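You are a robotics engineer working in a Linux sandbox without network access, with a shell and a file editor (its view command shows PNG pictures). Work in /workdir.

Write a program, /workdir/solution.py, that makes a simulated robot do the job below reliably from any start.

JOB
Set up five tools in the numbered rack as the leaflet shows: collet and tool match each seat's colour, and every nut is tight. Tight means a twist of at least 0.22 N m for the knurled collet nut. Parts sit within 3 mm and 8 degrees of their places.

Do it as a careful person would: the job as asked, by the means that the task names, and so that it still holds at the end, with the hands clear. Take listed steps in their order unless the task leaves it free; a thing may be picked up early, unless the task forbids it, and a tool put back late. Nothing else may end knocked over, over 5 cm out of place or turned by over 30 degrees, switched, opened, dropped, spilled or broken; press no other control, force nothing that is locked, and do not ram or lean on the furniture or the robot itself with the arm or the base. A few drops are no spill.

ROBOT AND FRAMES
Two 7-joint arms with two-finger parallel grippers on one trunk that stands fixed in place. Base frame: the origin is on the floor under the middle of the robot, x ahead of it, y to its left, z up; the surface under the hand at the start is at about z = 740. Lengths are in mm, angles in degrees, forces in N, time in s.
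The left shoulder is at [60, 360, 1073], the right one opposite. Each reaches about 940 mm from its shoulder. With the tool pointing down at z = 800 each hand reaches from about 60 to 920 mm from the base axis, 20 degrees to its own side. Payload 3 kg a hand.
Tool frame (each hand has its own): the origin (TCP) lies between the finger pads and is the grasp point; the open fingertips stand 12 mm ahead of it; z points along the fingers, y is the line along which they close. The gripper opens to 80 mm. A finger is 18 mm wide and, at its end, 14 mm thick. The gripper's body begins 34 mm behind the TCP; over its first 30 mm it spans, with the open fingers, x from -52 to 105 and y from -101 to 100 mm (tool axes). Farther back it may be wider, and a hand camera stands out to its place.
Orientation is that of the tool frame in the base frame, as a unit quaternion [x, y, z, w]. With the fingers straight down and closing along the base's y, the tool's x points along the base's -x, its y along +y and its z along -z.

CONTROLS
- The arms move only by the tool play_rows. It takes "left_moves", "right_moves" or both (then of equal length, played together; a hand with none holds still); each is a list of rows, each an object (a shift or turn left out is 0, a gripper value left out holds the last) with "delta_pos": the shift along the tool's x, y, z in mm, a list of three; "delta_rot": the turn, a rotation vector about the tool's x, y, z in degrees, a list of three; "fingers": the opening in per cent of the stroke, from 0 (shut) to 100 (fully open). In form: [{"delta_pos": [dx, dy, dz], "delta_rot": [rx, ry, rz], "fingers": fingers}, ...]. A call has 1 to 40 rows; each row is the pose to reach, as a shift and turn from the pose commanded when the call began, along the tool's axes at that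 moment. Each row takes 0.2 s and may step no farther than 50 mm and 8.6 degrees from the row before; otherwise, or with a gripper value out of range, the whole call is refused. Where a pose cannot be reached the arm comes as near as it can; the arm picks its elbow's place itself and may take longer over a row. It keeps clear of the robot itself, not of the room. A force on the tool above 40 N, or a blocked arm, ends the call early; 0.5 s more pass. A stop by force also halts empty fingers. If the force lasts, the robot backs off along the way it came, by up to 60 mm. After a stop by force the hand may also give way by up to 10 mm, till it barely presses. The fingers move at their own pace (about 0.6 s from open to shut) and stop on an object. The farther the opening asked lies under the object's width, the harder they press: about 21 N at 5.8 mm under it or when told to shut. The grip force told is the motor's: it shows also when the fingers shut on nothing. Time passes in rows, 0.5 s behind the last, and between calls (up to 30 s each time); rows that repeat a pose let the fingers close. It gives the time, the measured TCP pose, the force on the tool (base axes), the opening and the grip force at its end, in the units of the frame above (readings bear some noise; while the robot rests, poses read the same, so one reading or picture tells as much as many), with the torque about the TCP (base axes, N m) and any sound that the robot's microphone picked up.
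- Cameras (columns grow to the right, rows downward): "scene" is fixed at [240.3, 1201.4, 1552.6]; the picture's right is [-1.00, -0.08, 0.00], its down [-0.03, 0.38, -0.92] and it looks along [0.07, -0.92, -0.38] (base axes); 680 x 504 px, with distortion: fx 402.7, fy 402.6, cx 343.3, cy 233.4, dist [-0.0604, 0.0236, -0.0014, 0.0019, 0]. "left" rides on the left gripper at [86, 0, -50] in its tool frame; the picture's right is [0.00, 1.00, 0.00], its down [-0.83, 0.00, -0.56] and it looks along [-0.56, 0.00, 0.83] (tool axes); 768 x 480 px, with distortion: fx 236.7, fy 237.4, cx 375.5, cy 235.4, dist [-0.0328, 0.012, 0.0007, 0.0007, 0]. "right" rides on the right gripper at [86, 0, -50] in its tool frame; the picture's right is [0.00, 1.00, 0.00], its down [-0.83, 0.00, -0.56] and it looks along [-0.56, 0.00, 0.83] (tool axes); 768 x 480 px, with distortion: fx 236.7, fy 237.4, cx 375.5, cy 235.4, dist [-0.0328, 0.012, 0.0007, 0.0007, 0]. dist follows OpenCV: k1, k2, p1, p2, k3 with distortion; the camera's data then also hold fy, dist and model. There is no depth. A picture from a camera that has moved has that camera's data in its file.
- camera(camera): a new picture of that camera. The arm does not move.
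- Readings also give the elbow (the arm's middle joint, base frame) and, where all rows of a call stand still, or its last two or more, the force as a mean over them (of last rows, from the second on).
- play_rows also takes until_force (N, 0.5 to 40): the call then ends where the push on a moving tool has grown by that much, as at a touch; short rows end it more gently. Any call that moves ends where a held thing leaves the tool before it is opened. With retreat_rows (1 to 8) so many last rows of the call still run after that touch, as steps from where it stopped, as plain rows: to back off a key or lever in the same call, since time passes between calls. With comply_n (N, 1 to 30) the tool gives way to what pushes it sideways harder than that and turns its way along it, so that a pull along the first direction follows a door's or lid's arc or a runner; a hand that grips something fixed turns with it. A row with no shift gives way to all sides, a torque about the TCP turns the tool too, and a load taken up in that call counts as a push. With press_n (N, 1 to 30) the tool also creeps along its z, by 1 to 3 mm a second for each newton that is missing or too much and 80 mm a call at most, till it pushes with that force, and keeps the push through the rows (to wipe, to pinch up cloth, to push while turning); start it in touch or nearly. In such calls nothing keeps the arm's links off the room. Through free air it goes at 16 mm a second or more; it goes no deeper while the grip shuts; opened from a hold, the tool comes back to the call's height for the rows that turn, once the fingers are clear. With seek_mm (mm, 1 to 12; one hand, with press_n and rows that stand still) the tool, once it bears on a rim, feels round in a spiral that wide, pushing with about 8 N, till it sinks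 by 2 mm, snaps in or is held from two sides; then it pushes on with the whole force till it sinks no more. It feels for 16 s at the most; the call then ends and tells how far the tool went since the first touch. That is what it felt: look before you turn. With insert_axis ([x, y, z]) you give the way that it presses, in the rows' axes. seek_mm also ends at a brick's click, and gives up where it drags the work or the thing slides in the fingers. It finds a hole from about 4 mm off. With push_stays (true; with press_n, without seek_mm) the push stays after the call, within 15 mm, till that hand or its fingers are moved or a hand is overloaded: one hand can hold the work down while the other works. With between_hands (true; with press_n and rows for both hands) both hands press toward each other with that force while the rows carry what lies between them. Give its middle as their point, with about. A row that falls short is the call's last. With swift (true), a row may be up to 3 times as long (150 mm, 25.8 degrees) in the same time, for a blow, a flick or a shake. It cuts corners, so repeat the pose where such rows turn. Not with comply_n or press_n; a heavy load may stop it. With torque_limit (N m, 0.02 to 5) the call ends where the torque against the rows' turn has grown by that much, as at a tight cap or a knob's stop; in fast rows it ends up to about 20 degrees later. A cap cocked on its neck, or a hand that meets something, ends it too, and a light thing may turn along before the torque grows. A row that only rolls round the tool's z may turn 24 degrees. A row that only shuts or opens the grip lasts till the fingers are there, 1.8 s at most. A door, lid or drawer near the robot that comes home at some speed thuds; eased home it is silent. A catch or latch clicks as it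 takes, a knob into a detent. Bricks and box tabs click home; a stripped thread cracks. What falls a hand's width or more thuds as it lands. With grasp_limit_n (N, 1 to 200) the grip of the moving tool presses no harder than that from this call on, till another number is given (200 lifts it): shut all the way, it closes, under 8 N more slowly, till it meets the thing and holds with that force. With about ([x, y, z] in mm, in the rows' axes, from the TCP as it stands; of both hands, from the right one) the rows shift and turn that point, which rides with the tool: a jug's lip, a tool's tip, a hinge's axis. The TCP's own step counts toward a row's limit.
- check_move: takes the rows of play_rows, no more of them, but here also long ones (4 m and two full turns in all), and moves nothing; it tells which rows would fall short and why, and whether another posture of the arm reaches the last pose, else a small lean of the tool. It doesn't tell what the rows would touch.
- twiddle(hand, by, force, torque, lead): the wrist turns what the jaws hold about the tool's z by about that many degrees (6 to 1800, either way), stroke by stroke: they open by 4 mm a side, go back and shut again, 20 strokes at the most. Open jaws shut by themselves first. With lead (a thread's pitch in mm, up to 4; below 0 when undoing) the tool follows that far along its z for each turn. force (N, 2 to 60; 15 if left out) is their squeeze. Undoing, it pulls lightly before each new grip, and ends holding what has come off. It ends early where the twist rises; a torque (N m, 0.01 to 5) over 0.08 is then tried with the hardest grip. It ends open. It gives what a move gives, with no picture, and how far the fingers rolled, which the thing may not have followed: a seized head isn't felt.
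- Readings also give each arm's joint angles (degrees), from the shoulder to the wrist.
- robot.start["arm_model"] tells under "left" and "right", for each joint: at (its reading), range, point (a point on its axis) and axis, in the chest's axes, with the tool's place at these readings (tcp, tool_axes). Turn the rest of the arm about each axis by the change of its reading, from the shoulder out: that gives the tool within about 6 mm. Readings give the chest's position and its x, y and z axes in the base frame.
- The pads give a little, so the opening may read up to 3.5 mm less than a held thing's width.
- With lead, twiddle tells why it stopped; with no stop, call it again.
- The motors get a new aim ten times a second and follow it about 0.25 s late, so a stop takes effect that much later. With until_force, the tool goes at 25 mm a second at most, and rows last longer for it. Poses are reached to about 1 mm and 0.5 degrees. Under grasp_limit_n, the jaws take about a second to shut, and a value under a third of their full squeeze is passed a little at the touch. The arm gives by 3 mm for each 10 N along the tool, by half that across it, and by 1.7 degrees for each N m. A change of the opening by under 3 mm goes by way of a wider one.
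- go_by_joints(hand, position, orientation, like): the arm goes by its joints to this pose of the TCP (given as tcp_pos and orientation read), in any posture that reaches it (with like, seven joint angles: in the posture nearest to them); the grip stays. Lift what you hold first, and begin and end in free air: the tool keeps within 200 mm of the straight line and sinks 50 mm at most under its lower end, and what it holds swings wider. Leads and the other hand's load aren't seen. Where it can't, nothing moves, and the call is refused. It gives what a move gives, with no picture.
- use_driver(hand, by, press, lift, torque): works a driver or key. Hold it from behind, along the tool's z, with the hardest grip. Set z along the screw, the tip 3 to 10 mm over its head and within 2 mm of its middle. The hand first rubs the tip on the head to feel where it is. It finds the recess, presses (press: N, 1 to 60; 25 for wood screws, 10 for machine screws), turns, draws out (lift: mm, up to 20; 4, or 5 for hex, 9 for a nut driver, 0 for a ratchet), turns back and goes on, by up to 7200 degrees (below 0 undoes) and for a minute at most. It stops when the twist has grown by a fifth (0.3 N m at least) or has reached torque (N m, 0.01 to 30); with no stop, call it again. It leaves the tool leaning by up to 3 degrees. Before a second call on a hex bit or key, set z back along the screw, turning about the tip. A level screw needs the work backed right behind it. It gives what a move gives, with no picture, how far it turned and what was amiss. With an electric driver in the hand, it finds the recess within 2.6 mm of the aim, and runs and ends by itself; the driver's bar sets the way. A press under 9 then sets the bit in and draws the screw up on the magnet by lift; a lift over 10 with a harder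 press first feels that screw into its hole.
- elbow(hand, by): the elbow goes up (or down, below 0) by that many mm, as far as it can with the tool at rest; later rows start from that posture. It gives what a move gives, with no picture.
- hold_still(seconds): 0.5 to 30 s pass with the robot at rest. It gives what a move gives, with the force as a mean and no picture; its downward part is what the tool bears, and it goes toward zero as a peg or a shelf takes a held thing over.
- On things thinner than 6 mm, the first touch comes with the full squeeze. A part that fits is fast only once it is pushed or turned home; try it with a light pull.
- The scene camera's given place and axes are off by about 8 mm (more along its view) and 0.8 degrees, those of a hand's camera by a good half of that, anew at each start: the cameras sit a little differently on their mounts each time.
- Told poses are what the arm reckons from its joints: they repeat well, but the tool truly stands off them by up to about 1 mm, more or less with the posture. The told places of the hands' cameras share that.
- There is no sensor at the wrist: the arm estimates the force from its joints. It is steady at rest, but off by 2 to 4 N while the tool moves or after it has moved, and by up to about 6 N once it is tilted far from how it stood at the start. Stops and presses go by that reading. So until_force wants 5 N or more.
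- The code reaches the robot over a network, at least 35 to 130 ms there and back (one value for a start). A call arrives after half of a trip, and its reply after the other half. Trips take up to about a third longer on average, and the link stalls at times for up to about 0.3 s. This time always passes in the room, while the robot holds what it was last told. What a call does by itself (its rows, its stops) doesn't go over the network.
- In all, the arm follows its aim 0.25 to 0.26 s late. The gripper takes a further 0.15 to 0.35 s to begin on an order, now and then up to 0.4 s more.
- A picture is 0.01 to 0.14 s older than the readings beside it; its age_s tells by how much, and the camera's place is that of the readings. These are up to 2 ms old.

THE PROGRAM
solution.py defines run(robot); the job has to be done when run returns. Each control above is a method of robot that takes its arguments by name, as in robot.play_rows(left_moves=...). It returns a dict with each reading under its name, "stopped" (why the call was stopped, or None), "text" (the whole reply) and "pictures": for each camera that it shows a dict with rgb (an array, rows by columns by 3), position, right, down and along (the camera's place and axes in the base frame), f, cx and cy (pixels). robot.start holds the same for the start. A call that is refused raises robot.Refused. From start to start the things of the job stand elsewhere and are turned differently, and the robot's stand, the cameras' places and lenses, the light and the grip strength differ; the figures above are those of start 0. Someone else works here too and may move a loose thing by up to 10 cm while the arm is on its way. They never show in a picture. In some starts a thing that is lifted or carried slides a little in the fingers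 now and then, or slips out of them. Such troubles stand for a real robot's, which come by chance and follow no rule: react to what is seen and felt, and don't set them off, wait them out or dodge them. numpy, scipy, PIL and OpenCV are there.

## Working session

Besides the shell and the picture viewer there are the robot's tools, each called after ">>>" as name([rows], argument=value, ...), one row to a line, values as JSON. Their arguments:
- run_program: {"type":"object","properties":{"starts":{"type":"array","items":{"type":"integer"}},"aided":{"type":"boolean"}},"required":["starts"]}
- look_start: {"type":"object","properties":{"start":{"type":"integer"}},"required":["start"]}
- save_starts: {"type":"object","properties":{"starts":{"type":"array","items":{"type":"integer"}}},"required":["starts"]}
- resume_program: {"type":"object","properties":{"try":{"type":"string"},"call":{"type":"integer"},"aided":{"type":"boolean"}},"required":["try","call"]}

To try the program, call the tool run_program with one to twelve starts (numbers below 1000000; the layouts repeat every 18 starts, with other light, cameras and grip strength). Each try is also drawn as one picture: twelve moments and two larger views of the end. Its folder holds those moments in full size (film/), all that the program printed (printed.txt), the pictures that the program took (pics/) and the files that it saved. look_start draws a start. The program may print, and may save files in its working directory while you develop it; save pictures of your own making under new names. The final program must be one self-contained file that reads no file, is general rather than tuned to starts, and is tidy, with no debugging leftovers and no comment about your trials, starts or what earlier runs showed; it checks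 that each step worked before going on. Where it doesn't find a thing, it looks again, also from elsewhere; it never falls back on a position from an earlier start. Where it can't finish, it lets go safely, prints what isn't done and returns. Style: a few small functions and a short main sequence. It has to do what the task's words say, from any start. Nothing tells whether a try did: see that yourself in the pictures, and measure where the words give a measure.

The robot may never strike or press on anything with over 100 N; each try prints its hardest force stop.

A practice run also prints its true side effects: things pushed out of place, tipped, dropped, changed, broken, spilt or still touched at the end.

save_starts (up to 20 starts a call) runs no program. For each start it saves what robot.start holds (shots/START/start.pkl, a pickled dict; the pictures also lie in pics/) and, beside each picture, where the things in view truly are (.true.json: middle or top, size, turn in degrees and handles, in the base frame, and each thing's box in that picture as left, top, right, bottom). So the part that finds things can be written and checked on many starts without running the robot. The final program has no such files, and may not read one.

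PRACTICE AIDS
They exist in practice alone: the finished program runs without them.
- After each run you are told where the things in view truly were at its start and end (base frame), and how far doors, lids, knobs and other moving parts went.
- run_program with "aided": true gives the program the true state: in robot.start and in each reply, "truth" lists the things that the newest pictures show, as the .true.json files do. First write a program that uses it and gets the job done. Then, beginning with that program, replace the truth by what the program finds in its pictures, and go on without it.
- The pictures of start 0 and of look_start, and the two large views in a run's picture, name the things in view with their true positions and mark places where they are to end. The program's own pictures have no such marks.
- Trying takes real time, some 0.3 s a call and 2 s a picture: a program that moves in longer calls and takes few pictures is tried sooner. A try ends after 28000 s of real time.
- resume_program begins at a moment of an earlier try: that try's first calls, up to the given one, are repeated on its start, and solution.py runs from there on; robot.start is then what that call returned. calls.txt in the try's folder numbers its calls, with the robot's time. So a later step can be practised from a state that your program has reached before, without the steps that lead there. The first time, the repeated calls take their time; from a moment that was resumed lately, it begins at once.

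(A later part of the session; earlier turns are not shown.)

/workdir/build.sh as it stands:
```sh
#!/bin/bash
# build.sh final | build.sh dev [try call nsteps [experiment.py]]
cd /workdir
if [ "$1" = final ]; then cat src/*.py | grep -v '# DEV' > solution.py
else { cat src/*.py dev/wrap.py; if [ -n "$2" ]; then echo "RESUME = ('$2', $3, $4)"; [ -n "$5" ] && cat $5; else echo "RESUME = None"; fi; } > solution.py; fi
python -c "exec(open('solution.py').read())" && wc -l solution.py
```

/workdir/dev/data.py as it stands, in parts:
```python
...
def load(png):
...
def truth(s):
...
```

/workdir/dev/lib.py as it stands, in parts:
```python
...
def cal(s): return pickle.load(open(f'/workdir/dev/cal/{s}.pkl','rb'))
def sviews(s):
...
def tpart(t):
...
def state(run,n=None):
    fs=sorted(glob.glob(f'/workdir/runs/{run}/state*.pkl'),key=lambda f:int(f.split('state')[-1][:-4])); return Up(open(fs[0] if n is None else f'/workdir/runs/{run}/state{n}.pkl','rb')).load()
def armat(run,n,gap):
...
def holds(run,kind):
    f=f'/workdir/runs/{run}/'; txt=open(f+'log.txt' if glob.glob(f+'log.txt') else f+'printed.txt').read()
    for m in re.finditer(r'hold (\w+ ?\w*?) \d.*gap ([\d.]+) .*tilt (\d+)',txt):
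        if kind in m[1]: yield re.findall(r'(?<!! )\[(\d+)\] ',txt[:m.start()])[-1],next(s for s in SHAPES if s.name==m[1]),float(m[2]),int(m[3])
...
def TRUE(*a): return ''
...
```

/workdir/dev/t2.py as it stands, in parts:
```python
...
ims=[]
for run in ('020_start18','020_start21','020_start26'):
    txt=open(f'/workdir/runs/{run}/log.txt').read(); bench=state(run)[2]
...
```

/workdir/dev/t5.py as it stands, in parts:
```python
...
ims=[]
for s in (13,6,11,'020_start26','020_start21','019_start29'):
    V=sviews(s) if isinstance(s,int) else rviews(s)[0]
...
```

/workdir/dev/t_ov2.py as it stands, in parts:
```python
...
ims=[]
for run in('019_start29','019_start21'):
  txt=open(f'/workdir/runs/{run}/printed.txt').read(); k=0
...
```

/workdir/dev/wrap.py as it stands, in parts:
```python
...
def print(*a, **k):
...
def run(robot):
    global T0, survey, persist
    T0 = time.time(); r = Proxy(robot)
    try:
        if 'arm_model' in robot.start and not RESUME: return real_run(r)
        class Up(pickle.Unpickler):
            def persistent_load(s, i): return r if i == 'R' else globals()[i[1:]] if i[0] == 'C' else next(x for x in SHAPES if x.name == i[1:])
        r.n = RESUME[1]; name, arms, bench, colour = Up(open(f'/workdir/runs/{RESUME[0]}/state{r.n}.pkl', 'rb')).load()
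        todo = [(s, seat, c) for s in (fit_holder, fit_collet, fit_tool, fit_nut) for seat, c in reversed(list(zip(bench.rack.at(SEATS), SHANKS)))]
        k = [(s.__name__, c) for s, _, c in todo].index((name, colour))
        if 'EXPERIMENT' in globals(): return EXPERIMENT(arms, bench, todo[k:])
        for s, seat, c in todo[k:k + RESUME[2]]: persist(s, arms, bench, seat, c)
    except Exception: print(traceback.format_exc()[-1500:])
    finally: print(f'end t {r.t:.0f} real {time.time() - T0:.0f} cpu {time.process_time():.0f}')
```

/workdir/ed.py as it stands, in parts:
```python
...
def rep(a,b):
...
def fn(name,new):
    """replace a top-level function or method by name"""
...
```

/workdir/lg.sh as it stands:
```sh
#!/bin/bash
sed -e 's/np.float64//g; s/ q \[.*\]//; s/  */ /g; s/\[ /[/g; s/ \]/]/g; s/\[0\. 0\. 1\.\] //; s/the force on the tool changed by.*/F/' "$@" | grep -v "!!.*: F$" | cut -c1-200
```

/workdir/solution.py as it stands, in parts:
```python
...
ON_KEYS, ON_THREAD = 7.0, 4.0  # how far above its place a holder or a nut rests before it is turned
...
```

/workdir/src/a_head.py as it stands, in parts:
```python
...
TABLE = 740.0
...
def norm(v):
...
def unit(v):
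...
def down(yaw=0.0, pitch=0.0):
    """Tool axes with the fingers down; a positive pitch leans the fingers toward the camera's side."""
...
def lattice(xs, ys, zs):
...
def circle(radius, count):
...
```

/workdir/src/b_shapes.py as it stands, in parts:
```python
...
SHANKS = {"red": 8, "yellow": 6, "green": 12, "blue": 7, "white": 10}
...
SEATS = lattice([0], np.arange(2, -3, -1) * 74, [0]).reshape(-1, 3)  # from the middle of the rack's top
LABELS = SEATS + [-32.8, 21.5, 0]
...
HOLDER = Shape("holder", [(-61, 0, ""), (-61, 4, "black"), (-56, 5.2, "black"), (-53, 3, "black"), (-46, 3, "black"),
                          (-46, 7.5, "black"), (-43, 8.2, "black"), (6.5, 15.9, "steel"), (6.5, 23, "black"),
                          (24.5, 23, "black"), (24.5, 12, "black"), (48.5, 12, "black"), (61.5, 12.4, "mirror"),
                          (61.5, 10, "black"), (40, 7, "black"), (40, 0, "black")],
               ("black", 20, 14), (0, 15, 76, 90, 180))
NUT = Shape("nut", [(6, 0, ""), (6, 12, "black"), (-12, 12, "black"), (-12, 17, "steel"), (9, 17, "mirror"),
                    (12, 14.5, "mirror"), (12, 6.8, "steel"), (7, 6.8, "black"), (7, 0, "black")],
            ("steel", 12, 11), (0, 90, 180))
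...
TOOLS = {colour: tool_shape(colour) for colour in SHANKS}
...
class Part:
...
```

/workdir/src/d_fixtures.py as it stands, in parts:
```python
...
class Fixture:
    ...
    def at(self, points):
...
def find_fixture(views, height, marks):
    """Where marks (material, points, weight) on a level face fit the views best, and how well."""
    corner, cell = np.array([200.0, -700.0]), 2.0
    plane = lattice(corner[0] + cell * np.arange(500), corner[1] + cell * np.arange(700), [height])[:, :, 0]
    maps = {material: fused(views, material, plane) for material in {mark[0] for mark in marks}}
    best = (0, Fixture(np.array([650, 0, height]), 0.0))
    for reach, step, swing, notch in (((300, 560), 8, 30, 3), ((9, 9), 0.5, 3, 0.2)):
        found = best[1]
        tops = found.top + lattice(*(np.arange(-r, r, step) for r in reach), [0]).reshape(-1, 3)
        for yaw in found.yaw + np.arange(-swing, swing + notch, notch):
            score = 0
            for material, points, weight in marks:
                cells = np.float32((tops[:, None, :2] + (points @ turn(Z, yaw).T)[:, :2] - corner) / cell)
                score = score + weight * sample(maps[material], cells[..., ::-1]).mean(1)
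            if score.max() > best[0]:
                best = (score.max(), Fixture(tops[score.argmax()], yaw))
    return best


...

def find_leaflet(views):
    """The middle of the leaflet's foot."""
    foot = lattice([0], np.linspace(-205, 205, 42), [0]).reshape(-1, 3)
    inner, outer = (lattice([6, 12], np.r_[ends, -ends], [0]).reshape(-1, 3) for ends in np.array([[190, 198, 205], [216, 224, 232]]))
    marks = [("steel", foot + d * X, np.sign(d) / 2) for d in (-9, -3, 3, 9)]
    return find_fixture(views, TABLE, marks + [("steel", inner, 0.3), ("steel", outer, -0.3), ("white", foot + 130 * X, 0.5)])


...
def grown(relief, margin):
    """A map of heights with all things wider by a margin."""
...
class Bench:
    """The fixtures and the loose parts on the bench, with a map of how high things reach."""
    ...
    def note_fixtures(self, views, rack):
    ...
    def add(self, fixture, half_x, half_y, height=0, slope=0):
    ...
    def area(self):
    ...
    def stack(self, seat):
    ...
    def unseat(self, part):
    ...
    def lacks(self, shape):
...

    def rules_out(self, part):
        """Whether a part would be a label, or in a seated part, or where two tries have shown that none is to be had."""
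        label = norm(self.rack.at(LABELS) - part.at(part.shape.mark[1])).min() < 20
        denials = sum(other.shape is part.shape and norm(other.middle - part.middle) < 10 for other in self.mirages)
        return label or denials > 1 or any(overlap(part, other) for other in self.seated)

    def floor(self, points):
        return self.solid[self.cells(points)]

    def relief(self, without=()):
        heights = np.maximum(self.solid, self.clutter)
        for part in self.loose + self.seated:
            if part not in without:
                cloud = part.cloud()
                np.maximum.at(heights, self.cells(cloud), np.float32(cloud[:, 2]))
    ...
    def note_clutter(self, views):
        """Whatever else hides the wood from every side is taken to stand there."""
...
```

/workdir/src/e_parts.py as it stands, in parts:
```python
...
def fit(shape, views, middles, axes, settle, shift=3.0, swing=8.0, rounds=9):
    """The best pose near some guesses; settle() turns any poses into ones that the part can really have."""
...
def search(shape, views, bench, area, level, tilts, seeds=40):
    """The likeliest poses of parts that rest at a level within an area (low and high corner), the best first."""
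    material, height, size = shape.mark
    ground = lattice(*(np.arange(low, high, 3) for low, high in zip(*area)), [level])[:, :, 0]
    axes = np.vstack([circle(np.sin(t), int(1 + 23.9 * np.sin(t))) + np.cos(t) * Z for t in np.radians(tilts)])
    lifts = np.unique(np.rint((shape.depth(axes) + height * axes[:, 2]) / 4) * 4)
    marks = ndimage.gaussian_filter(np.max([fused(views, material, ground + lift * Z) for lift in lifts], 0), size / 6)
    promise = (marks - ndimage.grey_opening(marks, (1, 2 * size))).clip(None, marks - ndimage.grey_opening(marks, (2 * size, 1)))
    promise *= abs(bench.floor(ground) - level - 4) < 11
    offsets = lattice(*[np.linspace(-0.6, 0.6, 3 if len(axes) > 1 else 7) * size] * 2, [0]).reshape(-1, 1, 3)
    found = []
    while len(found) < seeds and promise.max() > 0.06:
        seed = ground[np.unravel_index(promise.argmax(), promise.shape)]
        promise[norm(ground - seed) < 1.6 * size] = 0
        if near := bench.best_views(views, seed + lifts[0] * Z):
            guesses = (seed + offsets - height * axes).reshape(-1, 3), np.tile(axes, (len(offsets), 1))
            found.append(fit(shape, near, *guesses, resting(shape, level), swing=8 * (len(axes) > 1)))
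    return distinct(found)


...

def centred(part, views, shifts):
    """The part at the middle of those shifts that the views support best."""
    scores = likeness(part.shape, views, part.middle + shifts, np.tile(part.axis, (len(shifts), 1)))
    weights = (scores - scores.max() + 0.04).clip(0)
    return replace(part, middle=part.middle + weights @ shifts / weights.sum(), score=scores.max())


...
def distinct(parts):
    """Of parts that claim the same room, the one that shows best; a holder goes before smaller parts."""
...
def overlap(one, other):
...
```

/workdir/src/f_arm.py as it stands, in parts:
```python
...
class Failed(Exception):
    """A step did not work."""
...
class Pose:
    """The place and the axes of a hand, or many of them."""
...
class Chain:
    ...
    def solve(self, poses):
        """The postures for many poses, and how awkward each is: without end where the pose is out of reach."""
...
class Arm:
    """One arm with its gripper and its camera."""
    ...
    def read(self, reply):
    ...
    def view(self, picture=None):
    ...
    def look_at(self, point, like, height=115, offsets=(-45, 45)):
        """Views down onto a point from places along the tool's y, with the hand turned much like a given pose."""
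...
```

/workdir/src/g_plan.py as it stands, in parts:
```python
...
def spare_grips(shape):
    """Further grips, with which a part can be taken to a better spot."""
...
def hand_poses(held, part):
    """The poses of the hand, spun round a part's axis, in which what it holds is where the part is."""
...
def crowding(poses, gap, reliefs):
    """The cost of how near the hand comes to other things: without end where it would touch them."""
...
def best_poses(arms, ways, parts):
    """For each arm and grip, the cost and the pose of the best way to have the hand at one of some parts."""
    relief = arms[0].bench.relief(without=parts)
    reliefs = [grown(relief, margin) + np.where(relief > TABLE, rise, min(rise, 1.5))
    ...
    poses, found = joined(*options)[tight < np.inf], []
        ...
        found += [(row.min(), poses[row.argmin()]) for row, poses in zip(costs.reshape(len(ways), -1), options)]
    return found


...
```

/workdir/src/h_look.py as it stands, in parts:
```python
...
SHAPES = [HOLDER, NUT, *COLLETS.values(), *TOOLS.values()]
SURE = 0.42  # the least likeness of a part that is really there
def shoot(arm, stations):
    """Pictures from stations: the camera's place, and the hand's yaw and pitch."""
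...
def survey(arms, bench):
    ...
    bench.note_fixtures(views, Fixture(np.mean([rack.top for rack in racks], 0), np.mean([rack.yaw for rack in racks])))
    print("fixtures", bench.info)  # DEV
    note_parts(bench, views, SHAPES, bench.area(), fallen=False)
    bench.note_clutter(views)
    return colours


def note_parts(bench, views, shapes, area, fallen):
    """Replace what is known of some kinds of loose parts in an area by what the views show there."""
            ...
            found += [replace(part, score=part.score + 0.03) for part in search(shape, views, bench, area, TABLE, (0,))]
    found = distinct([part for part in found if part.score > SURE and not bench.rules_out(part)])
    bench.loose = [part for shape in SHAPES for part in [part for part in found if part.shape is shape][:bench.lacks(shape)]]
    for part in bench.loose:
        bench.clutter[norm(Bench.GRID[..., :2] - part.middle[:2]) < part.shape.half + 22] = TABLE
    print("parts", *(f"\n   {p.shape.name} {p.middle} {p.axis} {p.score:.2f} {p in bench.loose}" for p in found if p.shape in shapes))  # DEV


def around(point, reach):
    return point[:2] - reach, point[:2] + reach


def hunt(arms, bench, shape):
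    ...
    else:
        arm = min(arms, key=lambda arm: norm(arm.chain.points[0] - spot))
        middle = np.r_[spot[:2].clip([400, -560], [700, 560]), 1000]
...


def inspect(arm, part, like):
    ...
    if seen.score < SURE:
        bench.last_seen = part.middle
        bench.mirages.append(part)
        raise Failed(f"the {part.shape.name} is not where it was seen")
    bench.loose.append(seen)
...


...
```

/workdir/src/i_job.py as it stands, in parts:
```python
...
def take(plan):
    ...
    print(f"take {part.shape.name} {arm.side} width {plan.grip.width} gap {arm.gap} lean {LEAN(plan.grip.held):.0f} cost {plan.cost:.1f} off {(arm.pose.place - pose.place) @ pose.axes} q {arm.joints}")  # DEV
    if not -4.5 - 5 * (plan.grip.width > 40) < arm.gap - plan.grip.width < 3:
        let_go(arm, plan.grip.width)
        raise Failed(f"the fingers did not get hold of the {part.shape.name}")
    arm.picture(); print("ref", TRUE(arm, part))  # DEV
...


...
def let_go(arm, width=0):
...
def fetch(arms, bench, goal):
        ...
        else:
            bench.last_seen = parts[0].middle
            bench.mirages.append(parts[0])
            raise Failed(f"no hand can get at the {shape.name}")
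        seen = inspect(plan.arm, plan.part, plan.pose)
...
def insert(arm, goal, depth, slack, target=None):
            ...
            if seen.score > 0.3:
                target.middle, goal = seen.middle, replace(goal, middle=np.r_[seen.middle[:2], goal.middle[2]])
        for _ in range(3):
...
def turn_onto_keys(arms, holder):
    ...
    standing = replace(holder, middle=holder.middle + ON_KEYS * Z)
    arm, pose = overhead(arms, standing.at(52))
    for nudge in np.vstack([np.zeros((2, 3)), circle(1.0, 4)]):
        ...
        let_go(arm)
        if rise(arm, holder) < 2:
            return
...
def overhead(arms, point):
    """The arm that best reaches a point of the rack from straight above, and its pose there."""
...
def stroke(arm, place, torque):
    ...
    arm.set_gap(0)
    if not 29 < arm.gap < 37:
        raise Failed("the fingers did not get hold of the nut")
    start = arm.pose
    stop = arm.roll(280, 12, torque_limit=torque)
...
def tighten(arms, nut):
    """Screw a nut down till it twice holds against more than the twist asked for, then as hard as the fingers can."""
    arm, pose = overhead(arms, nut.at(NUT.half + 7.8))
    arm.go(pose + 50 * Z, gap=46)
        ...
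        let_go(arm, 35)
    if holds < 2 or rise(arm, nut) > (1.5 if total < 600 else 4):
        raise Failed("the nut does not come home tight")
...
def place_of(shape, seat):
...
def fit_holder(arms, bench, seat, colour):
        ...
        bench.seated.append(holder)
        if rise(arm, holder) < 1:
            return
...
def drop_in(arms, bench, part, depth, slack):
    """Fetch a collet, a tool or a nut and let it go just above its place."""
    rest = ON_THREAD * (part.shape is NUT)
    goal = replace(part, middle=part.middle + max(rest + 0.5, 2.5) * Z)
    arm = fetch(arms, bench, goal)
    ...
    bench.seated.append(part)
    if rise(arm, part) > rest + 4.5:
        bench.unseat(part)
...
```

View /workdir/v/a.png

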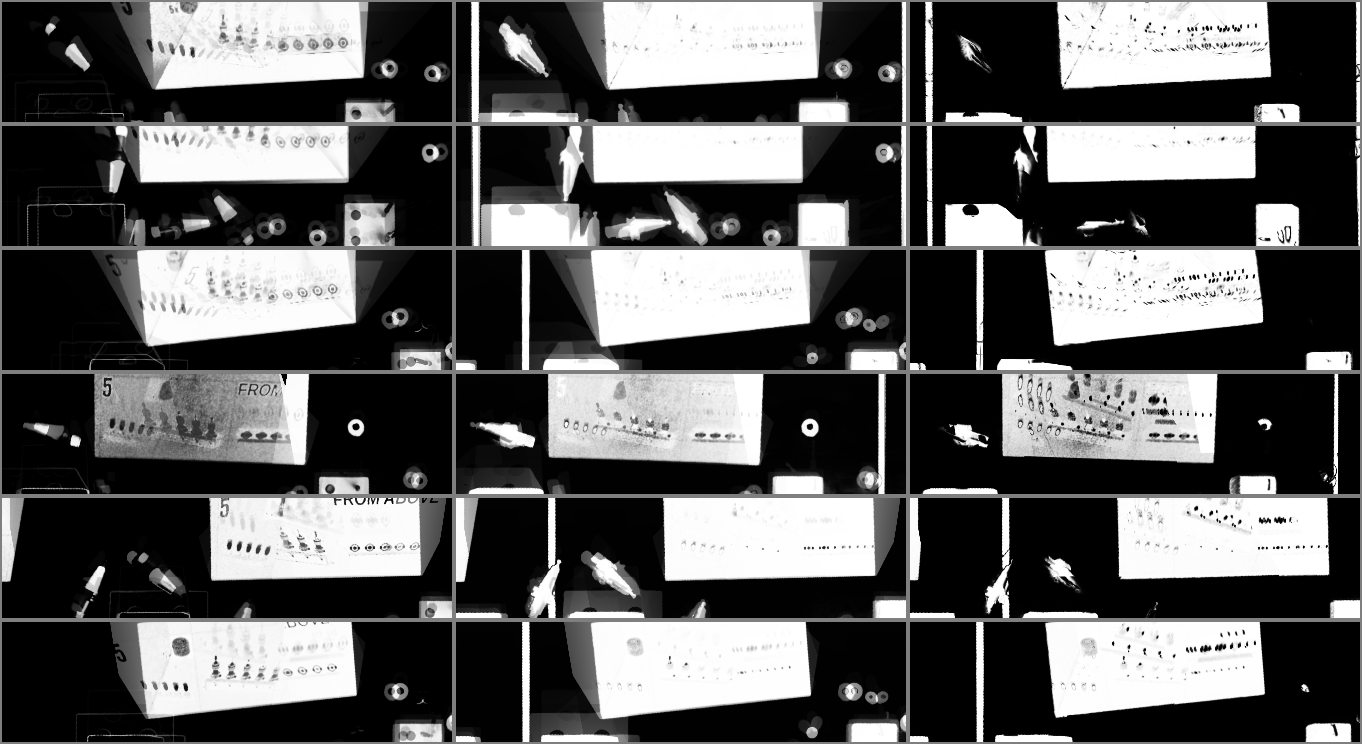

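```bash
cd /workdir; python - <<'E'
from ed import *
fn('find_leaflet','''def find_leaflet(views):
    """The middle of the leaflet's foot."""
    foot = lattice([0], np.linspace(-205, 205, 42), [0]).reshape(-1, 3)
    inner, outer = (lattice([6, 12], np.r_[ends, -ends], [0]).reshape(-1, 3) for ends in np.array([[190, 200, 208], [213, 221, 231]]))
    marks = [("wood", foot + d * X, -np.sign(d) / 2) for d in (-9, -2, 2, 9)]
    return find_fixture(views, TABLE, marks + [("wood", inner, -0.6), ("wood", outer, 0.6), ("steel", foot + 130 * X, 0.5)])
''')
rep("(((300, 560), 8, 30, 3), ((9, 9), 0.5, 3, 0.2))","(((300, 560), 8, 30, 3), ((12, 60), 2, 3, 0.5), ((4, 4), 0.5, 1, 0.2))")
E
cat dev/t_det.py; ls -la dev/cal/b13.pkl; grep -l "cal/b" dev/*.py
```

```text
from lib import *
for s in map(int,sys.argv[1:]):
    V=sviews(s); T=[tpart(t) for t in truth(s)]; t0=time.time(); r=cal(s)['left'][2]; B=Bench(); B.note_fixtures(V,r); t1=time.time()
    print('START',s,' '.join(f'{B.info[i]:.2f}{(B.info[i+1].top-r.top)[:2].round()}{B.info[i+1].yaw:.1f}' for i in(0,2,4)),end=' ')
    F=distinct([p for sh in [HOLDER,NUT,*COLLETS.values()] for p in search(sh,V,B,((260,-620),(980,r.top[1]+520)),TABLE,sh.rests if sh is HOLDER else (0,)) if p.score>.4]); o=''
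    for sh in [HOLDER,NUT,*COLLETS.values()]:
        n=5 if sh in(HOLDER,NUT) else 1; G=[f for f in F if f.shape is sh]; B.loose+=G[:n]
        miss=[p.middle[:2] for p in T if p.shape is sh and not any(norm(p.middle-f.middle)<12 for f in G[:n])]
        o+=f' {sh.name[:3]} '+'/'.join(f'{f.score:.2f}' for f in G[n-1:n+1])+(f' MISS{miss}' if miss else '')
    o+='\n    tools'
    for sh in TOOLS.values():
        G=search(sh,V,B,(B.stand.top[:2]-130,B.stand.top[:2]+130),TABLE+4,(0,)); t=[p for p in T if p.shape is sh][0]; B.loose+=[t]
        o+=' '+'/'.join(f'{f.score:.2f}' for f in G[:2])+(f' e{norm(G[0].middle-t.middle):.0f}' if G else 'NONE')
    B.note_clutter(V); print(f'{t1-t0:.0f}s {time.time()-t1:.0f}s\n   ',o)
    save(f'rel{s}',(B.relief()-725)/110)
    pickle.dump((B.solid,B.clutter,[(p.shape.name,p.middle,p.axis) for p in B.loose]),open(f'cal/b{s}.pkl','wb'))
-rw-r--r-- 1 agent agent 3282617 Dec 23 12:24 dev/cal/b13.pkl
dev/t4.py
dev/t_det.py
dev/t_plan.py
```

```bash
cd /workdir; cat > dev/t_det.py <<'E'
from lib import *
import builtins
import lib; lib.print=lambda *a,**k:0
for s in map(int,sys.argv[1:]):
    V=sviews(s); T=[tpart(t) for t in truth(s)]; t0=time.time(); r=cal(s)['left'][2]; B=Bench(); B.note_fixtures(V,r); t1=time.time()
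    o=f'{s}: '+' '.join(f'{B.info[i]:.2f}{(B.info[i+1].top-r.top*(i<4))[:2].round()}{B.info[i+1].yaw:.1f}' for i in(0,2,4))
    note_parts(B,V,SHAPES,B.area(),False)
    o+=str([(p.shape.name,p.middle[:2]) for p in T if not any(f.shape is p.shape and norm(p.middle-f.middle)<8 for f in B.loose)])
    B.note_clutter(V); print(o,f'{t1-t0:.0f}s {time.time()-t1:.0f}s',flush=True)
    pickle.dump((B.solid,B.clutter,[(p.shape.name,p.middle,p.axis) for p in B.loose]),open(f'cal/b{s}.pkl','wb'))
E
sed -i "s/^        todo = \[/        bench.__dict__.setdefault('fumbles', []); [a.__dict__.setdefault('eye', CAMERA) for a in arms]\n&/" dev/wrap.py
./build.sh dev 020_start21 667 2; cd dev; (python t_det.py $(seq 0 17) > /tmp/det.txt 2>&1 &) 
```

```text
1391 solution.py
```

>>> resume_program(try="020_start21", call=667, aided=true)

```text
start 21: the program ran to its end; ended at 1241 s after 131 calls; force stops 0; side effects: none; picture: runs/021_start21/film.png
truly, at the start (base frame, mm): tool holder middle [718.0, 85.0, 760.0], turned 161.0 degrees; red collet middle [469.0, -255.0, 756.0], turned 62.0 degrees; red banded ball mill middle [655.0, -351.0, 781.0], turned -90.0 degrees; tool holder middle [404.0, 50.0, 762.0], turned -18.0 degrees; yellow collet middle [664.0, -56.0, 756.0], turned -121.0 degrees; yellow banded spot drill middle [607.0, -351.0, 781.0], turned -90.0 degrees; tool holder middle [465.0, 164.0, 762.0], turned 84.0 degrees; green collet middle [586.0, -424.0, 756.0], turned -14.0 degrees; green banded chamfer mill middle [703.0, -351.0, 781.0], turned -90.0 degrees; tool holder middle [818.0, 245.0, 762.0], turned 51.0 degrees; blue collet middle [680.0, -131.0, 756.0], turned -28.0 degrees; blue banded twist drill middle [751.0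, -351.0, 781.0], turned -90.0 degrees; tool holder middle [795.0, 381.0, 762.0], turned 154.0 degrees; white collet middle [472.0, -38.0, 756.0], turned -85.0 degrees; white banded end mill middle [559.0, -351.0, 781.0], turned -90.0 degrees; knurled collet nut middle [490.0, -431.0, 752.0], turned -46.0 degrees
truly, at the end (base frame, mm): tool holder middle [580.0, 98.0, 807.0], turned 90.0 degrees; red collet middle [580.0, 98.0, 862.0], turned 72.0 degrees; red banded ball mill middle [579.0, 99.0, 883.0], turned -90.0 degrees; tool holder middle [580.0, -198.0, 807.0], turned -92.0 degrees; yellow collet middle [579.0, 24.0, 862.0], turned -119.0 degrees; yellow banded spot drill middle [579.0, 24.0, 883.0], turned -90.0 degrees; tool holder middle [580.0, -124.0, 807.0], turned 88.0 degrees; green collet middle [579.0, -50.0, 862.0], turned 3.0 degrees; green banded chamfer mill middle [579.0, -50.0, 883.0], turned -90.0 degrees; tool holder middle [579.0, 24.0, 807.0], turned -90.0 degrees; blue collet middle [580.0, -124.0, 862.0], turned -34.0 degrees; blue banded twist drill middle [580.0, -124.0, 883.0], turned -102.0 degrees; tool holder middle [580.0, -50.0, 807.0], turned 91.0 degrees; white collet middle [580.0, -198.0, 862.0], turned -86.0 degrees; white banded end mill middle [580.0, -198.0, 883.0], turned -81.0 degrees; knurled collet nut middle [490.0, -431.0, 752.0], turned -46.0 degrees
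```

```bash
cd /workdir; sed 's/np.float64//g; s/  */ /g; s/stopped in row//; s/the torque grew.*; [^q]*q/T q/' runs/021_start21/log.txt | cut -c1-160; cat /tmp/det.txt
```

```text
== fit_nut white call 667 t 0 real 0
[669] [671] inspect nut [ 782.55 -433.03 752. ] [0. 0. 1.] 0.69 moved [ 0.53 -0.53 0. ] | far
take nut right width 33 gap 32.8 lean 0 cost 0.7 off [-0.54 0.16 -0.2 ] q [ -22.2 57.7 21.4 79. -24.8 47.7 -143.1]
[676] ref | far
[680] [682] target white collet [ 578.65 -200.26 862. ] 0.51 moved [-0.12 -1.16 0. ] | err [-1.3 -1.3 0. ] tilt 0
[684] hold nut 0 gap 32.5 | far
 !! [686] play_rows {'stopped': ' 17 (right hand): the force on the tool changed by as much as was asked; the'}
insert nut met True nudge [0. 0. 0.] off [ 0.72 -0.31 5.4 ] q [ -15.8 16.8 32.7 128.2 -14.4 38.6 -122.9]
 !! [689] play_rows {'stopped': ' 17 (right hand): the force on the tool changed by as much as was asked; the'}
insert nut met True nudge [-1.13 0.65 0. ] off [0.32 1.49 3.9 ] q [ -15.4 16.9 32.4 128.5 -14.5 37.9 -122.7]
[692] rise nut 2.5 0.39 cocked 0.45 | far
stroke gap 32.2 turned 280 off [ 0.05 -0.14 -0.3 ] q [ 8.2 14.9 8.8 129.2 -3.1 35.6 91. ]
stroke gap 32.2 turned 280 off [ 0.65 0.16 -0.5 ] q [ 9.6 15.1 7.4 128.8 -3.2 36.1 95.7]
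stroke gap 32.8 turned 280 off [ 0.95 0.16 -0.9 ] q [ 7. 15.5 10. 128.2 -4.7 37.1 96.3]
stroke gap 32.8 turned 278 off [ 0.75 0.16 -1. ]  24 (right hand): T q [ 9.4 15.3 7.6 128.4 -3.2 36.8 92.2]
stroke gap 31.6 turned 3 off [0.05 1.26 0.8 ]  2 (right hand): T q [ -32. 22.8 48.9 127.6 -26.5 40.1 -165.6]
[724] rise nut -3.1 0.42 cocked 0.45 | far

== fit_nut blue call 724 t 1107 real 113
[726] [728] inspect nut [ 716.15 -213.86 752. ] [0. 0. 1.] 0.67 moved [0.55 0.44 0. ] | far
take nut right width 33 gap 32.8 lean 0 cost 0.7 off [-0.44 0.11 0.6 ] q [ -13.3 52.1 29.5 94.3 -35.1 43.5 -136.7]
[733] ref | far
 !! [735] play_rows {'stopped': ' 1 (right hand): the held thing left the tool; the commanded pose is now the'}
blue seat: the nut slipped out of the fingers

== fit_nut blue call 735 t 1120 real 123
[738] [740] [742] [744] parts 
 nut [ 489.77 -431.7 752. ] [0. 0. 1.] 0.77 True 
 nut [ 715.49 -214.02 752. ] [0. 0. 1.] 0.74 True 
 nut [ 406.35 -227.41 752. ] [0. 0. 1.] 0.73 True 
 nut [ 698.24 -447.03 752. ] [0. 0. 1.] 0.72 True 
 nut [ 579.41 -223.17 775.2 ] [ 0.02 -1. -0.02] 0.59 False 
 nut [ 581.1 -233.74 829.34] [-0.32 -0.95 -0.04] 0.57 False 
 nut [ 674.3 -285.03 775.39] [-0.05 -1. 0.03] 0.53 False 
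 nut [573.2 -82.58 829.58] [-0.64 -0.76 -0.07] 0.53 False 
 nut [ 556.19 -147.85 830.62] [ 0.75 0.61 -0.23] 0.52 False 
 nut [ 717.62 -285. 775.28] [-0.01 -1. 0.02] 0.52 False 
 nut [ 749.16 -285.58 775.3 ] [-0. -1. 0.03] 0.51 False 
 nut [ 603.74 -173.94 830.06] [ 0.49 0.86 -0.14] 0.48 False 
 nut [613.22 -36.92 758.73] [ 0.96 -0.12 -0.25] 0.46 False 
 nut [ 603.27 -103.74 829. ] [ 0.58 0.81 -0. ] 0.44 False 
 nut [ 594.96 -250.66 752. ] [0. 0. 1.] 0.44 False
[746] [748] inspect nut [ 698.32 -446.37 752. ] [0. 0. 1.] 0.72 moved [0.08 0.65 0. ] | far
take nut right width 33 gap 32.8 lean 0 cost 0.7 off [-0.48 -0. -0.2 ] q [-21.3 43.9 14.1 103.2 -17.3 35.1 -76.7]
[753] ref | far
[757] [759] target blue collet [ 578.74 -124.47 862. ] 0.60 moved [0.13 0.4 0. ] | err [-0.3 -0.5 0. ] tilt 0
[761] hold nut 0 gap 32.8 | far
insert nut met False nudge [0. 0. 0.] off [0.66 0.58 0.1 ] q [ 1.1 20.1 23.5 122.7 -12. 39.3 -57.3]
[766] rise nut 4.8 0.60 cocked 0.63 | far
stroke gap 33.1 turned 280 off [ 0.76 -0.43 -1.2 ] q [ 20.4 18.7 4. 123.1 -2. 38.1 91.2]
stroke gap 32.5 turned 280 off [ 0.16 -0.33 -0.7 ] q [ 20.4 18.6 4. 123.4 -1.7 37.8 94.6]
stroke gap 32.2 turned 280 off [ 0.36 -0.43 -0.6 ] q [ 20.5 18.5 3.8 123.3 -1.6 38. 95.6]
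stroke gap 32.2 turned 266 off [ 0.36 0.77 -0.1 ]  24 (right hand): T q [ 19.2 18.8 5.3 122.6 -2.3 39.1 80.8]
stroke gap 31.9 turned 5 off [ 0.06 -0.13 0.7 ]  2 (right hand): T q [ -22.2 27.1 47.4 121.7 -29.4 43.1 -162. ]
[798] rise nut -1.9 0.54 cocked 0.56 | far
end t 1241 real 241 cpu 11
0: 0.84[  77. -274.]-0.0 0.68[ 64. 310.]-0.0 1.66[880. 254.]-2.3[] 4s 11s
1: 0.72[  76. -274.]-0.5 0.65[ 65. 310.]-0.0 1.94[830. -39.]-0.0[] 3s 8s
2: 0.75[  74. -273.]-0.1 0.66[ 65. 309.]-0.0 1.95[816. -40.]0.0[] 3s 8s
3: 0.78[  75. -274.]-0.5 0.72[ 64. 310.]-0.0 1.92[821. -67.]1.2[] 3s 9s
4: 0.76[  73. -273.]0.1 0.71[ 64. 312.]-0.0 1.85[810.  66.]0.0[('yellow tool', array([ 607., -251.]))] 3s 9s
5: 0.77[  76. -274.]-0.1 0.60[ 65. 310.]-0.0 1.90[878. -50.]2.0[] 3s 9s
6: 0.69[  68. -271.]-0.0 0.71[ 63. 309.]-0.0 1.75[871.  76.]1.0[('nut', array([ 918., -306.]))] 4s 9s
7: 0.78[  72. -271.]-0.1 0.66[ 65. 309.]-0.0 1.82[814. 104.]1.7[] 4s 10s
8: 0.81[  74. -275.]0.1 0.73[ 65. 311.]-0.0 1.90[808. 164.]-1.8[] 4s 11s
9: 0.75[  75. -274.]0.1 0.64[ 64. 311.]-0.0 1.93[820. 114.]-3.5[('yellow tool', array([ 607., -251.]))] 5s 12s
10: 0.82[  73. -273.]0.1 0.74[ 64. 311.]-0.0 1.79[830.  72.]-1.0[] 5s 13s
11: 0.68[  75. -276.]-0.1 0.59[ 64. 310.]-0.0 1.84[811.  62.]6.3[] 7s 15s
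12: 0.78[  75. -275.]-0.1 0.61[ 64. 310.]-0.0 1.76[818. -12.]-1.8[] 4s 11s
13: 0.81[  75. -274.]0.1 0.62[ 64. 311.]-0.0 1.89[818.  47.]3.2[] 4s 10s
14: 0.80[  72. -273.]0.1 0.67[ 65. 311.]-0.0 1.90[825.  38.]0.2[] 4s 10s
15: 0.75[  74. -273.]0.1 0.54[ 65. 312.]-0.0 1.89[877.  18.]0.5[] 4s 10s
16: 0.62[  70. -271.]0.1 0.77[ 65. 309.]-0.0 1.84[828. 148.]-2.2[('yellow tool', array([ 607., -151.])), ('green collet', array([ 605., -207.])), ('green tool', array([ 703., -151.])), ('white collet', array([ 793., -125.])), ('white tool', array([ 559., -151.]))] 4s 10s
17: 0.78[  74. -274.]-0.5 0.55[ 62. 310.]-0.0 1.84[860. -60.]-1.8[] 4s 10s
```

```bash
cd /workdir; cat runs/019_*/printed.txt runs/020_*/log.txt | ./lg.sh | grep -E "(inspect|take) \w+ tool" | sed -E 's/.*inspect (\w+) tool \[[^]]*\]/\1/; s/take.*gap ([0-9.]+).*/gap \1/' | cut -c1-70 | paste - - ; python - <<'E'
from ed import *
fn('rise','''def is_home(arm, part):
    """Whether a part sits in its place, as the hand that has just left it sees it; in doubt it looks from two more sides."""
    shape, height = part.shape, part.shape.mark[1]
    seen = centred(part, [arm.view()], np.arange(-6, 25, 0.5)[:, None] * Z)
    rise, tool = seen.middle[2] - part.middle[2], shape in TOOLS.values()
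    print(f"rise {shape.name} {rise:.1f} {seen.score:.2f}", TRUE(arm, part))  # DEV
    if seen.score > (0.5 if tool else 0.6 if shape is HOLDER else 0.7) and (rise < 1.5 + 3 * tool or shape is HOLDER):
        return rise < 1.5 + 3 * tool
    seen = free_fit(part, arm.look_at(part.at(shape.half), arm.pose, 100, (-65, 65)))
    print(f"second look {seen.at(height) - part.at(height)} {seen.axis} {seen.score:.2f}")  # DEV
    return seen.score > 0.33 and norm(seen.at(height) - part.at(height)) < 4 + 2 * tool and seen.axis[2] > 0.95
''')
rep('''def centred(part, views, shifts):''','''def free_fit(part, views):
    """The pose of a part that stands at a place, or is caught or cocked above it."""
    axes = unit(Z + np.vstack([circle(lean, 10) for lean in (0, 0.3, 1, 5)])[9:])
    middles = part.middle + lattice([-3, 0, 3], [-3, 0, 3], [0, 4, 8, 12, 16]).reshape(-1, 3)
    return fit(part.shape, views, middles.repeat(len(axes), 0), np.tile(axes, (len(middles), 1)), lambda *poses: poses, 1.5, 4)


def centred(part, views, shifts):''')
E
cat > dev/t3.py <<'E'
from lib import *
for run in ('020_start18','020_start21','019_start29','019_start21'):
    f=f'/workdir/runs/{run}/'; txt=open(f+'log.txt' if glob.glob(f+'log.txt') else f+'printed.txt').read(); bench=state(run)[2]; done=set()
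    for m in re.finditer(r'\[(\d+)\] \[(\d+)\] target (holder|\w+ \w+).*\| (.*)',txt):
        st,c=re.findall(r'== fit_(\w+) (\w+)',txt[:m.start()])[-1]; sh=next(s for s in SHAPES if s.name==m[3])
        if (st,c) in done: continue
        done.add((st,c))
        V=[armat(run,m[i],33 if st=='nut' else 18).view() for i in(1,2)]
        for sh in [sh]+[TOOLS[c]]*(st=='nut'):
            p=place_of(sh,bench.rack.at(SEATS)[list(SHANKS).index(c)]); s=free_fit(p,V); h=sh.mark[1]
            print(sh.name,f'{norm(s.at(h)-p.at(h)):.1f} {s.axis[2]:.2f} {s.score:.2f}',m[4][-7:])
E
python dev/t3.py | sort | paste - - -
```

```text
white 0.51 moved [0.1 1.15 0.] | err [-0.1 0.5 0.5] tilt 0	gap 9.3
blue 0.61 moved [-1.4 0.09 0.] | err [-0.2 0.2 0.5] tilt 0	gap 6.4
blue [0.79 0.61 -0.] 0.75 moved [0.12 0.01 -0.] | err [1.5 0.9 -0.5] t	gap 5.2
blue [1. 0.02 -0.01] 0.77 moved [1.15 0.15 0.31] | err [2.1 -0.9 -0.2]	gap 5.2
blue [1. 0.01 -0.01] 0.75 moved [0.49 -0.8 0.29] | err [1.5 -0.8 -0.2]	gap 5.8
blue [1. -0.04 -0.01] 0.76 moved [0.29 -0.53 -0.18] | err [2.2 -0.8 -0	gap 5.8
blue [1. 0. -0.01] 0.76 moved [-0.25 1.03 0.42] | err [1.8 0. -0.1] ti	gap 5.8
blue [1. 0.01 -0.01] 0.75 moved [0.42 0.78 0.25] | err [1.4 -0.2 -0.3]	gap 5.2
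blue [1. -0. -0.01] 0.76 moved [-0.01 -1.04 0.38] | err [2. -0. -0.1] 	gap 5.5
blue [1. 0.01 -0.01] 0.76 moved [-0.06 0.18 0.35] | err [1.9 -0.8 -0.1	gap 5.2
blue [1. 0.01 -0.02] 0.76 moved [0.08 -0.88 0.55] | err [2.1 -0.9 0.] 	gap 5.8
blue [1. -0.04 -0.02] 0.76 moved [0.45 -0.25 -0.18] | err [2.4 -0.4 0.	gap 5.2
blue [1. 0.01 -0.01] 0.76 moved [0.33 0.36 0.18] | err [2.3 -0.6 -0.3]	gap 5.8
blue [1. 0.01 -0.01] 0.75 moved [-0.02 -0.11 0.37] | err [2. -0.1 -0.1	gap 5.8
blue [1. 0. -0.01] 0.77 moved [1.07 -0.92 0.19] | err [2.1 0.1 -0.3] t	gap 5.8
blue [1. 0. -0.01] 0.75 moved [0.15 0.67 0.23] | err [2.2 -0.3 -0.3] t	gap 5.8
blue [1. 0.02 -0.01] 0.78 moved [-0.18 -2.73 0.35] | err [1.8 -0.7 -0.	gap 5.8
blue [1. 0.01 -0.01] 0.75 moved [-0.54 4.26 0.5] | err [2.5 0.3 1.] ti	gap 5.2
blue [1. 0.01 -0.] 0.77 moved [0.51 -0.18 0.13] | err [1.5 -0.2 -0.4] 	gap 5.2
blue [1. 0. -0.01] 0.76 moved [1.55 -0.3 0.46] | err [1.5 -0.3 -0.] ti	gap 5.2
blue [1. 0.01 -0.01] 0.76 moved [0.06 0.2 0.27] | err [2.1 0.2 -0.2] t	gap 5.2
blue [1. 0.01 -0.01] 0.76 moved [1.08 0.85 0.22] | err [2.1 -0.1 -0.3]	gap 5.2
blue [1. 0.01 -0.] 0.76 moved [1.39 0.57 0.14] | err [2.4 -0.4 -0.4] t	gap 5.2
blue [1. 0.01 -0.] 0.75 moved [1.44 -0.66 0.09] | err [2.4 -0.7 -0.4] 	gap 5.2
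blue [1. 0.01 -0.01] 0.77 moved [0.6 -0.68 0.2] | err [1.6 -0.7 -0.3] 	gap 5.2
blue [1. 0.03 -0.] 0.77 moved [1.81 0. 0.03] | err [1.8 0. -0.5] tilt 	gap 5.2
white 0.51 moved [0.09 -0.06 0.] | err [1.2 -0.5 0.5] tilt 0	gap 9.2
blue 0.63 moved [-0.74 0.21 0.] | err [0.9 -0.1 0.5] tilt 0	gap 6.3
blue [0.83 0.56 -0.01] 0.68 moved [-0.47 0.1 0.22] | err [2.6 0.2 -0.2	gap 5.2
blue [-0. 1. -0.] 0.73 moved [0.57 -0.5 0.12] | err [0.6 2.5 0.6] tilt	gap 5.5
blue [0.71 0.7 -0.] 0.72 moved [0.74 -0.06 0.03] | err [2.7 0.9 -0.5] 	gap 5.2
blue [1. 0.01 -0.] 0.73 moved [0.74 0.28 0.03] | err [2.7 -0.7 -0.5] t	gap 5.5
blue [1. -0. -0.] 0.71 moved [-0.2 -0.75 0.08] | err [2.8 -0.8 -0.4] t	gap 5.5
blue [1. 0.02 -0.] 0.76 moved [0.72 0.02 0.05] | err [3.7 -1. -0.4] ti	gap 5.5
blue [1. 0. -0.01] 0.72 moved [-0.65 1.85 0.25] | err [3.3 -1.2 -0.3] 	gap 5.5
blue [1. 0.01 0.] 0.76 moved [-0.67 -0.6 0.03] | err [3.3 -0.6 -0.5] t	gap 5.2
blue [1. -0. -0.] 0.73 moved [0.87 -2.35 0.13] | err [2.9 -0.3 -0.4] t	gap 5.5
blue [1. 0.01 -0.] 0.75 moved [-0.2 -0.73 0.] | err [2.8 -0.7 0.5] til	gap 5.5
blue [1. 0.01 0.] 0.73 moved [0.49 -2.68 0.01] | err [3.5 -0.7 -0.5] t	gap 5.5
blue [1. 0.02 0.] 0.75 moved [0.3 -0.54 0.05] | err [3.3 -0.5 -0.5] ti	gap 5.2
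blue [1. 0.01 -0.] 0.73 moved [1.41 0.28 0.05] | err [3.4 -0.7 0.6] ti	gap 5.5
blue [1. 0.01 -0.] 0.76 moved [0.98 -0.43 0.06] | err [3. -0.4 -0.4] t	gap 5.5
blue [1. -0. -0.] 0.70 moved [0.49 2.41 0.02] | err [3.5 -0.6 -0.5] ti	gap 5.5
blue [1. 0. -0.] 0.76 moved [0.93 -0.96 0.04] | err [2.9 -1. -0.5] til	gap 5.5
blue [1. -0.01 -0.01] 0.73 moved [-0.8 -0.66 0.21] | err [3.2 -0.7 -0.	gap 5.2
blue [1. -0.06 -0.] 0.72 moved [-0.77 -0.14 -0.1] | err [3.6 -1. -0.5]	gap 5.5
blue [1. 0.03 -0.] 0.76 moved [-0.42 -0.04 0.1] | err [3.6 -1. -0.4] t	gap 5.5
blue [1. -0. -0.] 0.72 moved [0.23 -1.25 0.02] | err [3.2 -0.2 -0.5] t	gap 5.5
white 0.60 moved [-0.04 0.77 0.] | err [-0.4 -0. 0.5] tilt 0	gap 9.3
blue 0.71 moved [-0.61 -0.56 0.] | err [-0.4 -0.4 0.5] tilt 0	gap 6.4
green 0.63 moved [-0.28 0.46 0.] | err [-0.1 -0.1 0.5] tilt 0	gap 11.3
yellow 0.60 moved [0.5 0.08 0.] | err [-0.3 -0.2 0.5] tilt 0	gap 5.2
red 0.66 moved [-0.06 0.06 0.] | err [-0.4 -0.4 0.5] tilt 0	gap 7.2
blue collet 1.3 0.97 0.76  tilt 0	blue collet 1.8 0.96 0.66  tilt 0	blue tool 2.1 0.96 0.57  tilt 0
green collet 1.3 0.97 0.56  tilt 0	green collet 1.8 0.99 0.79  tilt 0	green tool 1.2 1.00 0.62  tilt 0
holder 0.6 1.00 0.59  tilt 0	holder 1.1 1.00 0.59  tilt 0	holder 1.3 1.00 0.60  tilt 0
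holder 1.5 1.00 0.54  tilt 0	holder 1.8 1.00 0.56  tilt 0	holder 2.2 1.00 0.66  tilt 0
holder 2.3 1.00 0.59  tilt 0	holder 2.5 1.00 0.58  tilt 0	holder 7.2 0.93 0.60 tilt 17
red collet 2.0 0.98 0.77  tilt 0	white collet 1.3 0.96 0.80  tilt 0	white collet 2.4 0.97 0.55  tilt 0
white tool 2.9 1.00 0.50  tilt 0	yellow collet 1.5 0.98 0.81  tilt 0	yellow collet 2.0 0.92 0.67  tilt 0
yellow tool 2.4 0.99 0.56  tilt 0		
```

```bash
cd /workdir; python - <<'E'
from ed import *
rep("and seen.axis[2] > 0.95","and seen.axis[2] > 0.85")
rep("if rise(arm, holder) < 2:","if is_home(arm, holder):")
rep("if rise(arm, holder) < 1:","if is_home(arm, holder):")
rep("if rise(arm, part) > rest + 4.5:","if part.shape is not NUT and not is_home(arm, part):")
rep('''    rest = ON_THREAD * (part.shape is NUT)
    goal = replace(part, middle=part.middle + max(rest + 0.5, 2.5) * Z)''','''    goal = replace(part, middle=part.middle + (ON_THREAD + 0.5 if part.shape is NUT else 2.5) * Z)''')
rep("if holds < 2 or rise(arm, nut) > (1.5 if total < 600 else 4):","if holds < 2 or (total < 600 and not is_home(arm, nut)):")
rep('''    if not 29 < arm.gap < 37:
        raise Failed("the fingers did not get hold of the nut")''','''    if not 29 < arm.gap < 37:
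        arm.bench.unseat(arm.bench.stack(place)[-1])
        raise Failed("the nut is not on its holder")''')
rep('''                target.middle, goal = seen.middle, replace(goal, middle=np.r_[seen.middle[:2], goal.middle[2]])''','''                target.middle = (target.middle + seen.middle) / 2
            goal = replace(goal, middle=np.r_[target.middle[:2], goal.middle[2]])''')
fn('rules_out','''    def rules_out(self, part):
        """Whether a part would be one of the rack's labels, or inside of a seated part."""
        label = norm(self.rack.at(LABELS) - part.at(part.shape.mark[1])).min() < 20
        return label or any(overlap(part, other) for other in self.seated)

    def credit(self, part):
        """How far a sighting is to be believed: less for each time that it came to nothing. A holder goes first."""
        denials = sum(other.shape is part.shape and norm(other.middle - part.middle) < 10 for other in self.mirages)
        return part.score + 0.1 * (part.shape is HOLDER) - 0.12 * denials

    def doubt(self, part):
        self.mirages.append(part)
        self.last_seen = part.middle
''')
rep('''        bench.last_seen = part.middle
        bench.mirages.append(part)
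''','''        bench.doubt(part)
''')
rep('''            bench.last_seen = parts[0].middle
            bench.mirages.append(parts[0])
''','''            bench.doubt(parts[0])
''')
fn('distinct','''def distinct(parts, bench, wanted):
    """The likeliest parts that don't claim the same room, no more of a shape than are wanted."""
    kept = []
    for part in sorted(parts, key=bench.credit, reverse=True):
        if sum(other.shape is part.shape for other in kept) < wanted(part.shape) and not any(overlap(part, other) for other in kept):
            kept.append(part)
    return kept
''')
rep("def distinct(parts, bench, wanted):","def distinct(parts, bench):")
rep("wanted(part.shape)","bench.lacks(part.shape)")
rep("than are wanted.","than are lacking.")
rep("    return distinct(found)\n","    return found\n")
rep("The likeliest poses of parts that rest at a level within an area (low and high corner), the best first.","Likely poses of parts that rest at a level within an area, given by its low and high corner.")
rep('''    found = distinct([part for part in found if part.score > SURE and not bench.rules_out(part)])
    bench.loose = [part for shape in SHAPES for part in [part for part in found if part.shape is shape][:bench.lacks(shape)]]
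''','''    bench.loose = distinct([part for part in found if part.score > SURE and not bench.rules_out(part)], bench)
''')
rep("{p.score:.2f} {p in bench.loose}\" for p in found if","{p.score:.2f}\" for p in bench.loose if")
rep('''    if not -4.5 - 5 * (plan.grip.width > 40) < arm.gap - plan.grip.width < 3:
        let_go(arm, plan.grip.width)
''','''    if not 0.85 * plan.grip.width - 1.1 < arm.gap < 1.09 * plan.grip.width:
        let_go(arm, plan.grip.width)
        bench.doubt(part)
''')
rep('''    print("fixtures", bench.info)  # DEV
''','''    print("fixtures", bench.info)  # DEV
    arm = nearest(arms, bench.stand.top)
    views += map(arm.view, shoot(arm, [(bench.stand.top + [x, 150 * arm.sign, 190], -90, 0) for x in (-90, 0, 90)]))
''')
rep("arm = min(arms, key=lambda arm: norm(arm.chain.points[0] - spot))","arm = nearest(arms, spot)")
rep('''def around(point, reach):''','''def nearest(arms, point):
    """The arm that best reaches a point."""
    return min(arms, key=lambda arm: max(norm(arm.chain.points[0] - point), 740) + 10 * arm.parked)


def around(point, reach):''')
fn('overhead','')
rep("arm, pose = overhead(arms, standing.at(52))","arm, pose = nearest(arms, holder.at(52)), Pose(standing.at(52), down(arms[0].bench.rack.yaw))")
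rep("arm, pose = overhead(arms, nut.at(NUT.half + 7.8))","arm, pose = nearest(arms, nut.middle), Pose(nut.at(NUT.half + 7.8), down(60))")
E
cat > dev/t6.py <<'E'
from lib import *
SH={s.name:s for s in SHAPES}
class Rb: pass
s=6
B=Bench(); B.solid,B.clutter,P=pickle.load(open(f'/workdir/dev/cal/b{s}.pkl','rb')); B.loose=[Part(SH[n],m,a) for n,m,a in P if n!='holder' or m[0]>870]; B.rack=cal(s)['left'][2]
rb=Rb(); rb.start=pickle.load(open(f'/workdir/shots/{s}/start.pkl','rb')); arm=Arm(rb,'left',B)
p=[p for p in B.loose if p.shape is HOLDER][0]; print(p.middle,p.axis)
relief=B.relief([p]); reliefs = [grown(relief, margin) + np.where(relief > TABLE, rise, min(rise, 1.5)) for margin, rise in ((12, 3), (6, 3), (4, 2), (2, 1))]
for g in spare_grips(HOLDER):
    P=hand_poses(g.held,p); c=crowding(P,g.width+11,reliefs); ok=c<np.inf
    if ok.any(): print(g.width,g.held.axis,c[ok],*[arm.chain.solve(P[ok]+l*Z)[1] for l in(0,25,60)])
E
python dev/t6.py
```

```text
[884.28 337.94 760.72] [ 0.97 -0.07  0.24]
18 [ 0.    0.97 -0.24] [1.6  0.04 1.51] [inf inf inf] [inf inf inf] [inf inf inf]
18 [ 0.    0.99 -0.12] [4.25] [inf] [inf] [inf]
18 [-0.   -0.99 -0.12] [4.25] [inf] [inf] [inf]
18 [-0.   -0.97 -0.24] [4.22 1.6  0.04 0.01] [inf inf inf inf] [inf inf inf inf] [inf inf inf inf]
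```

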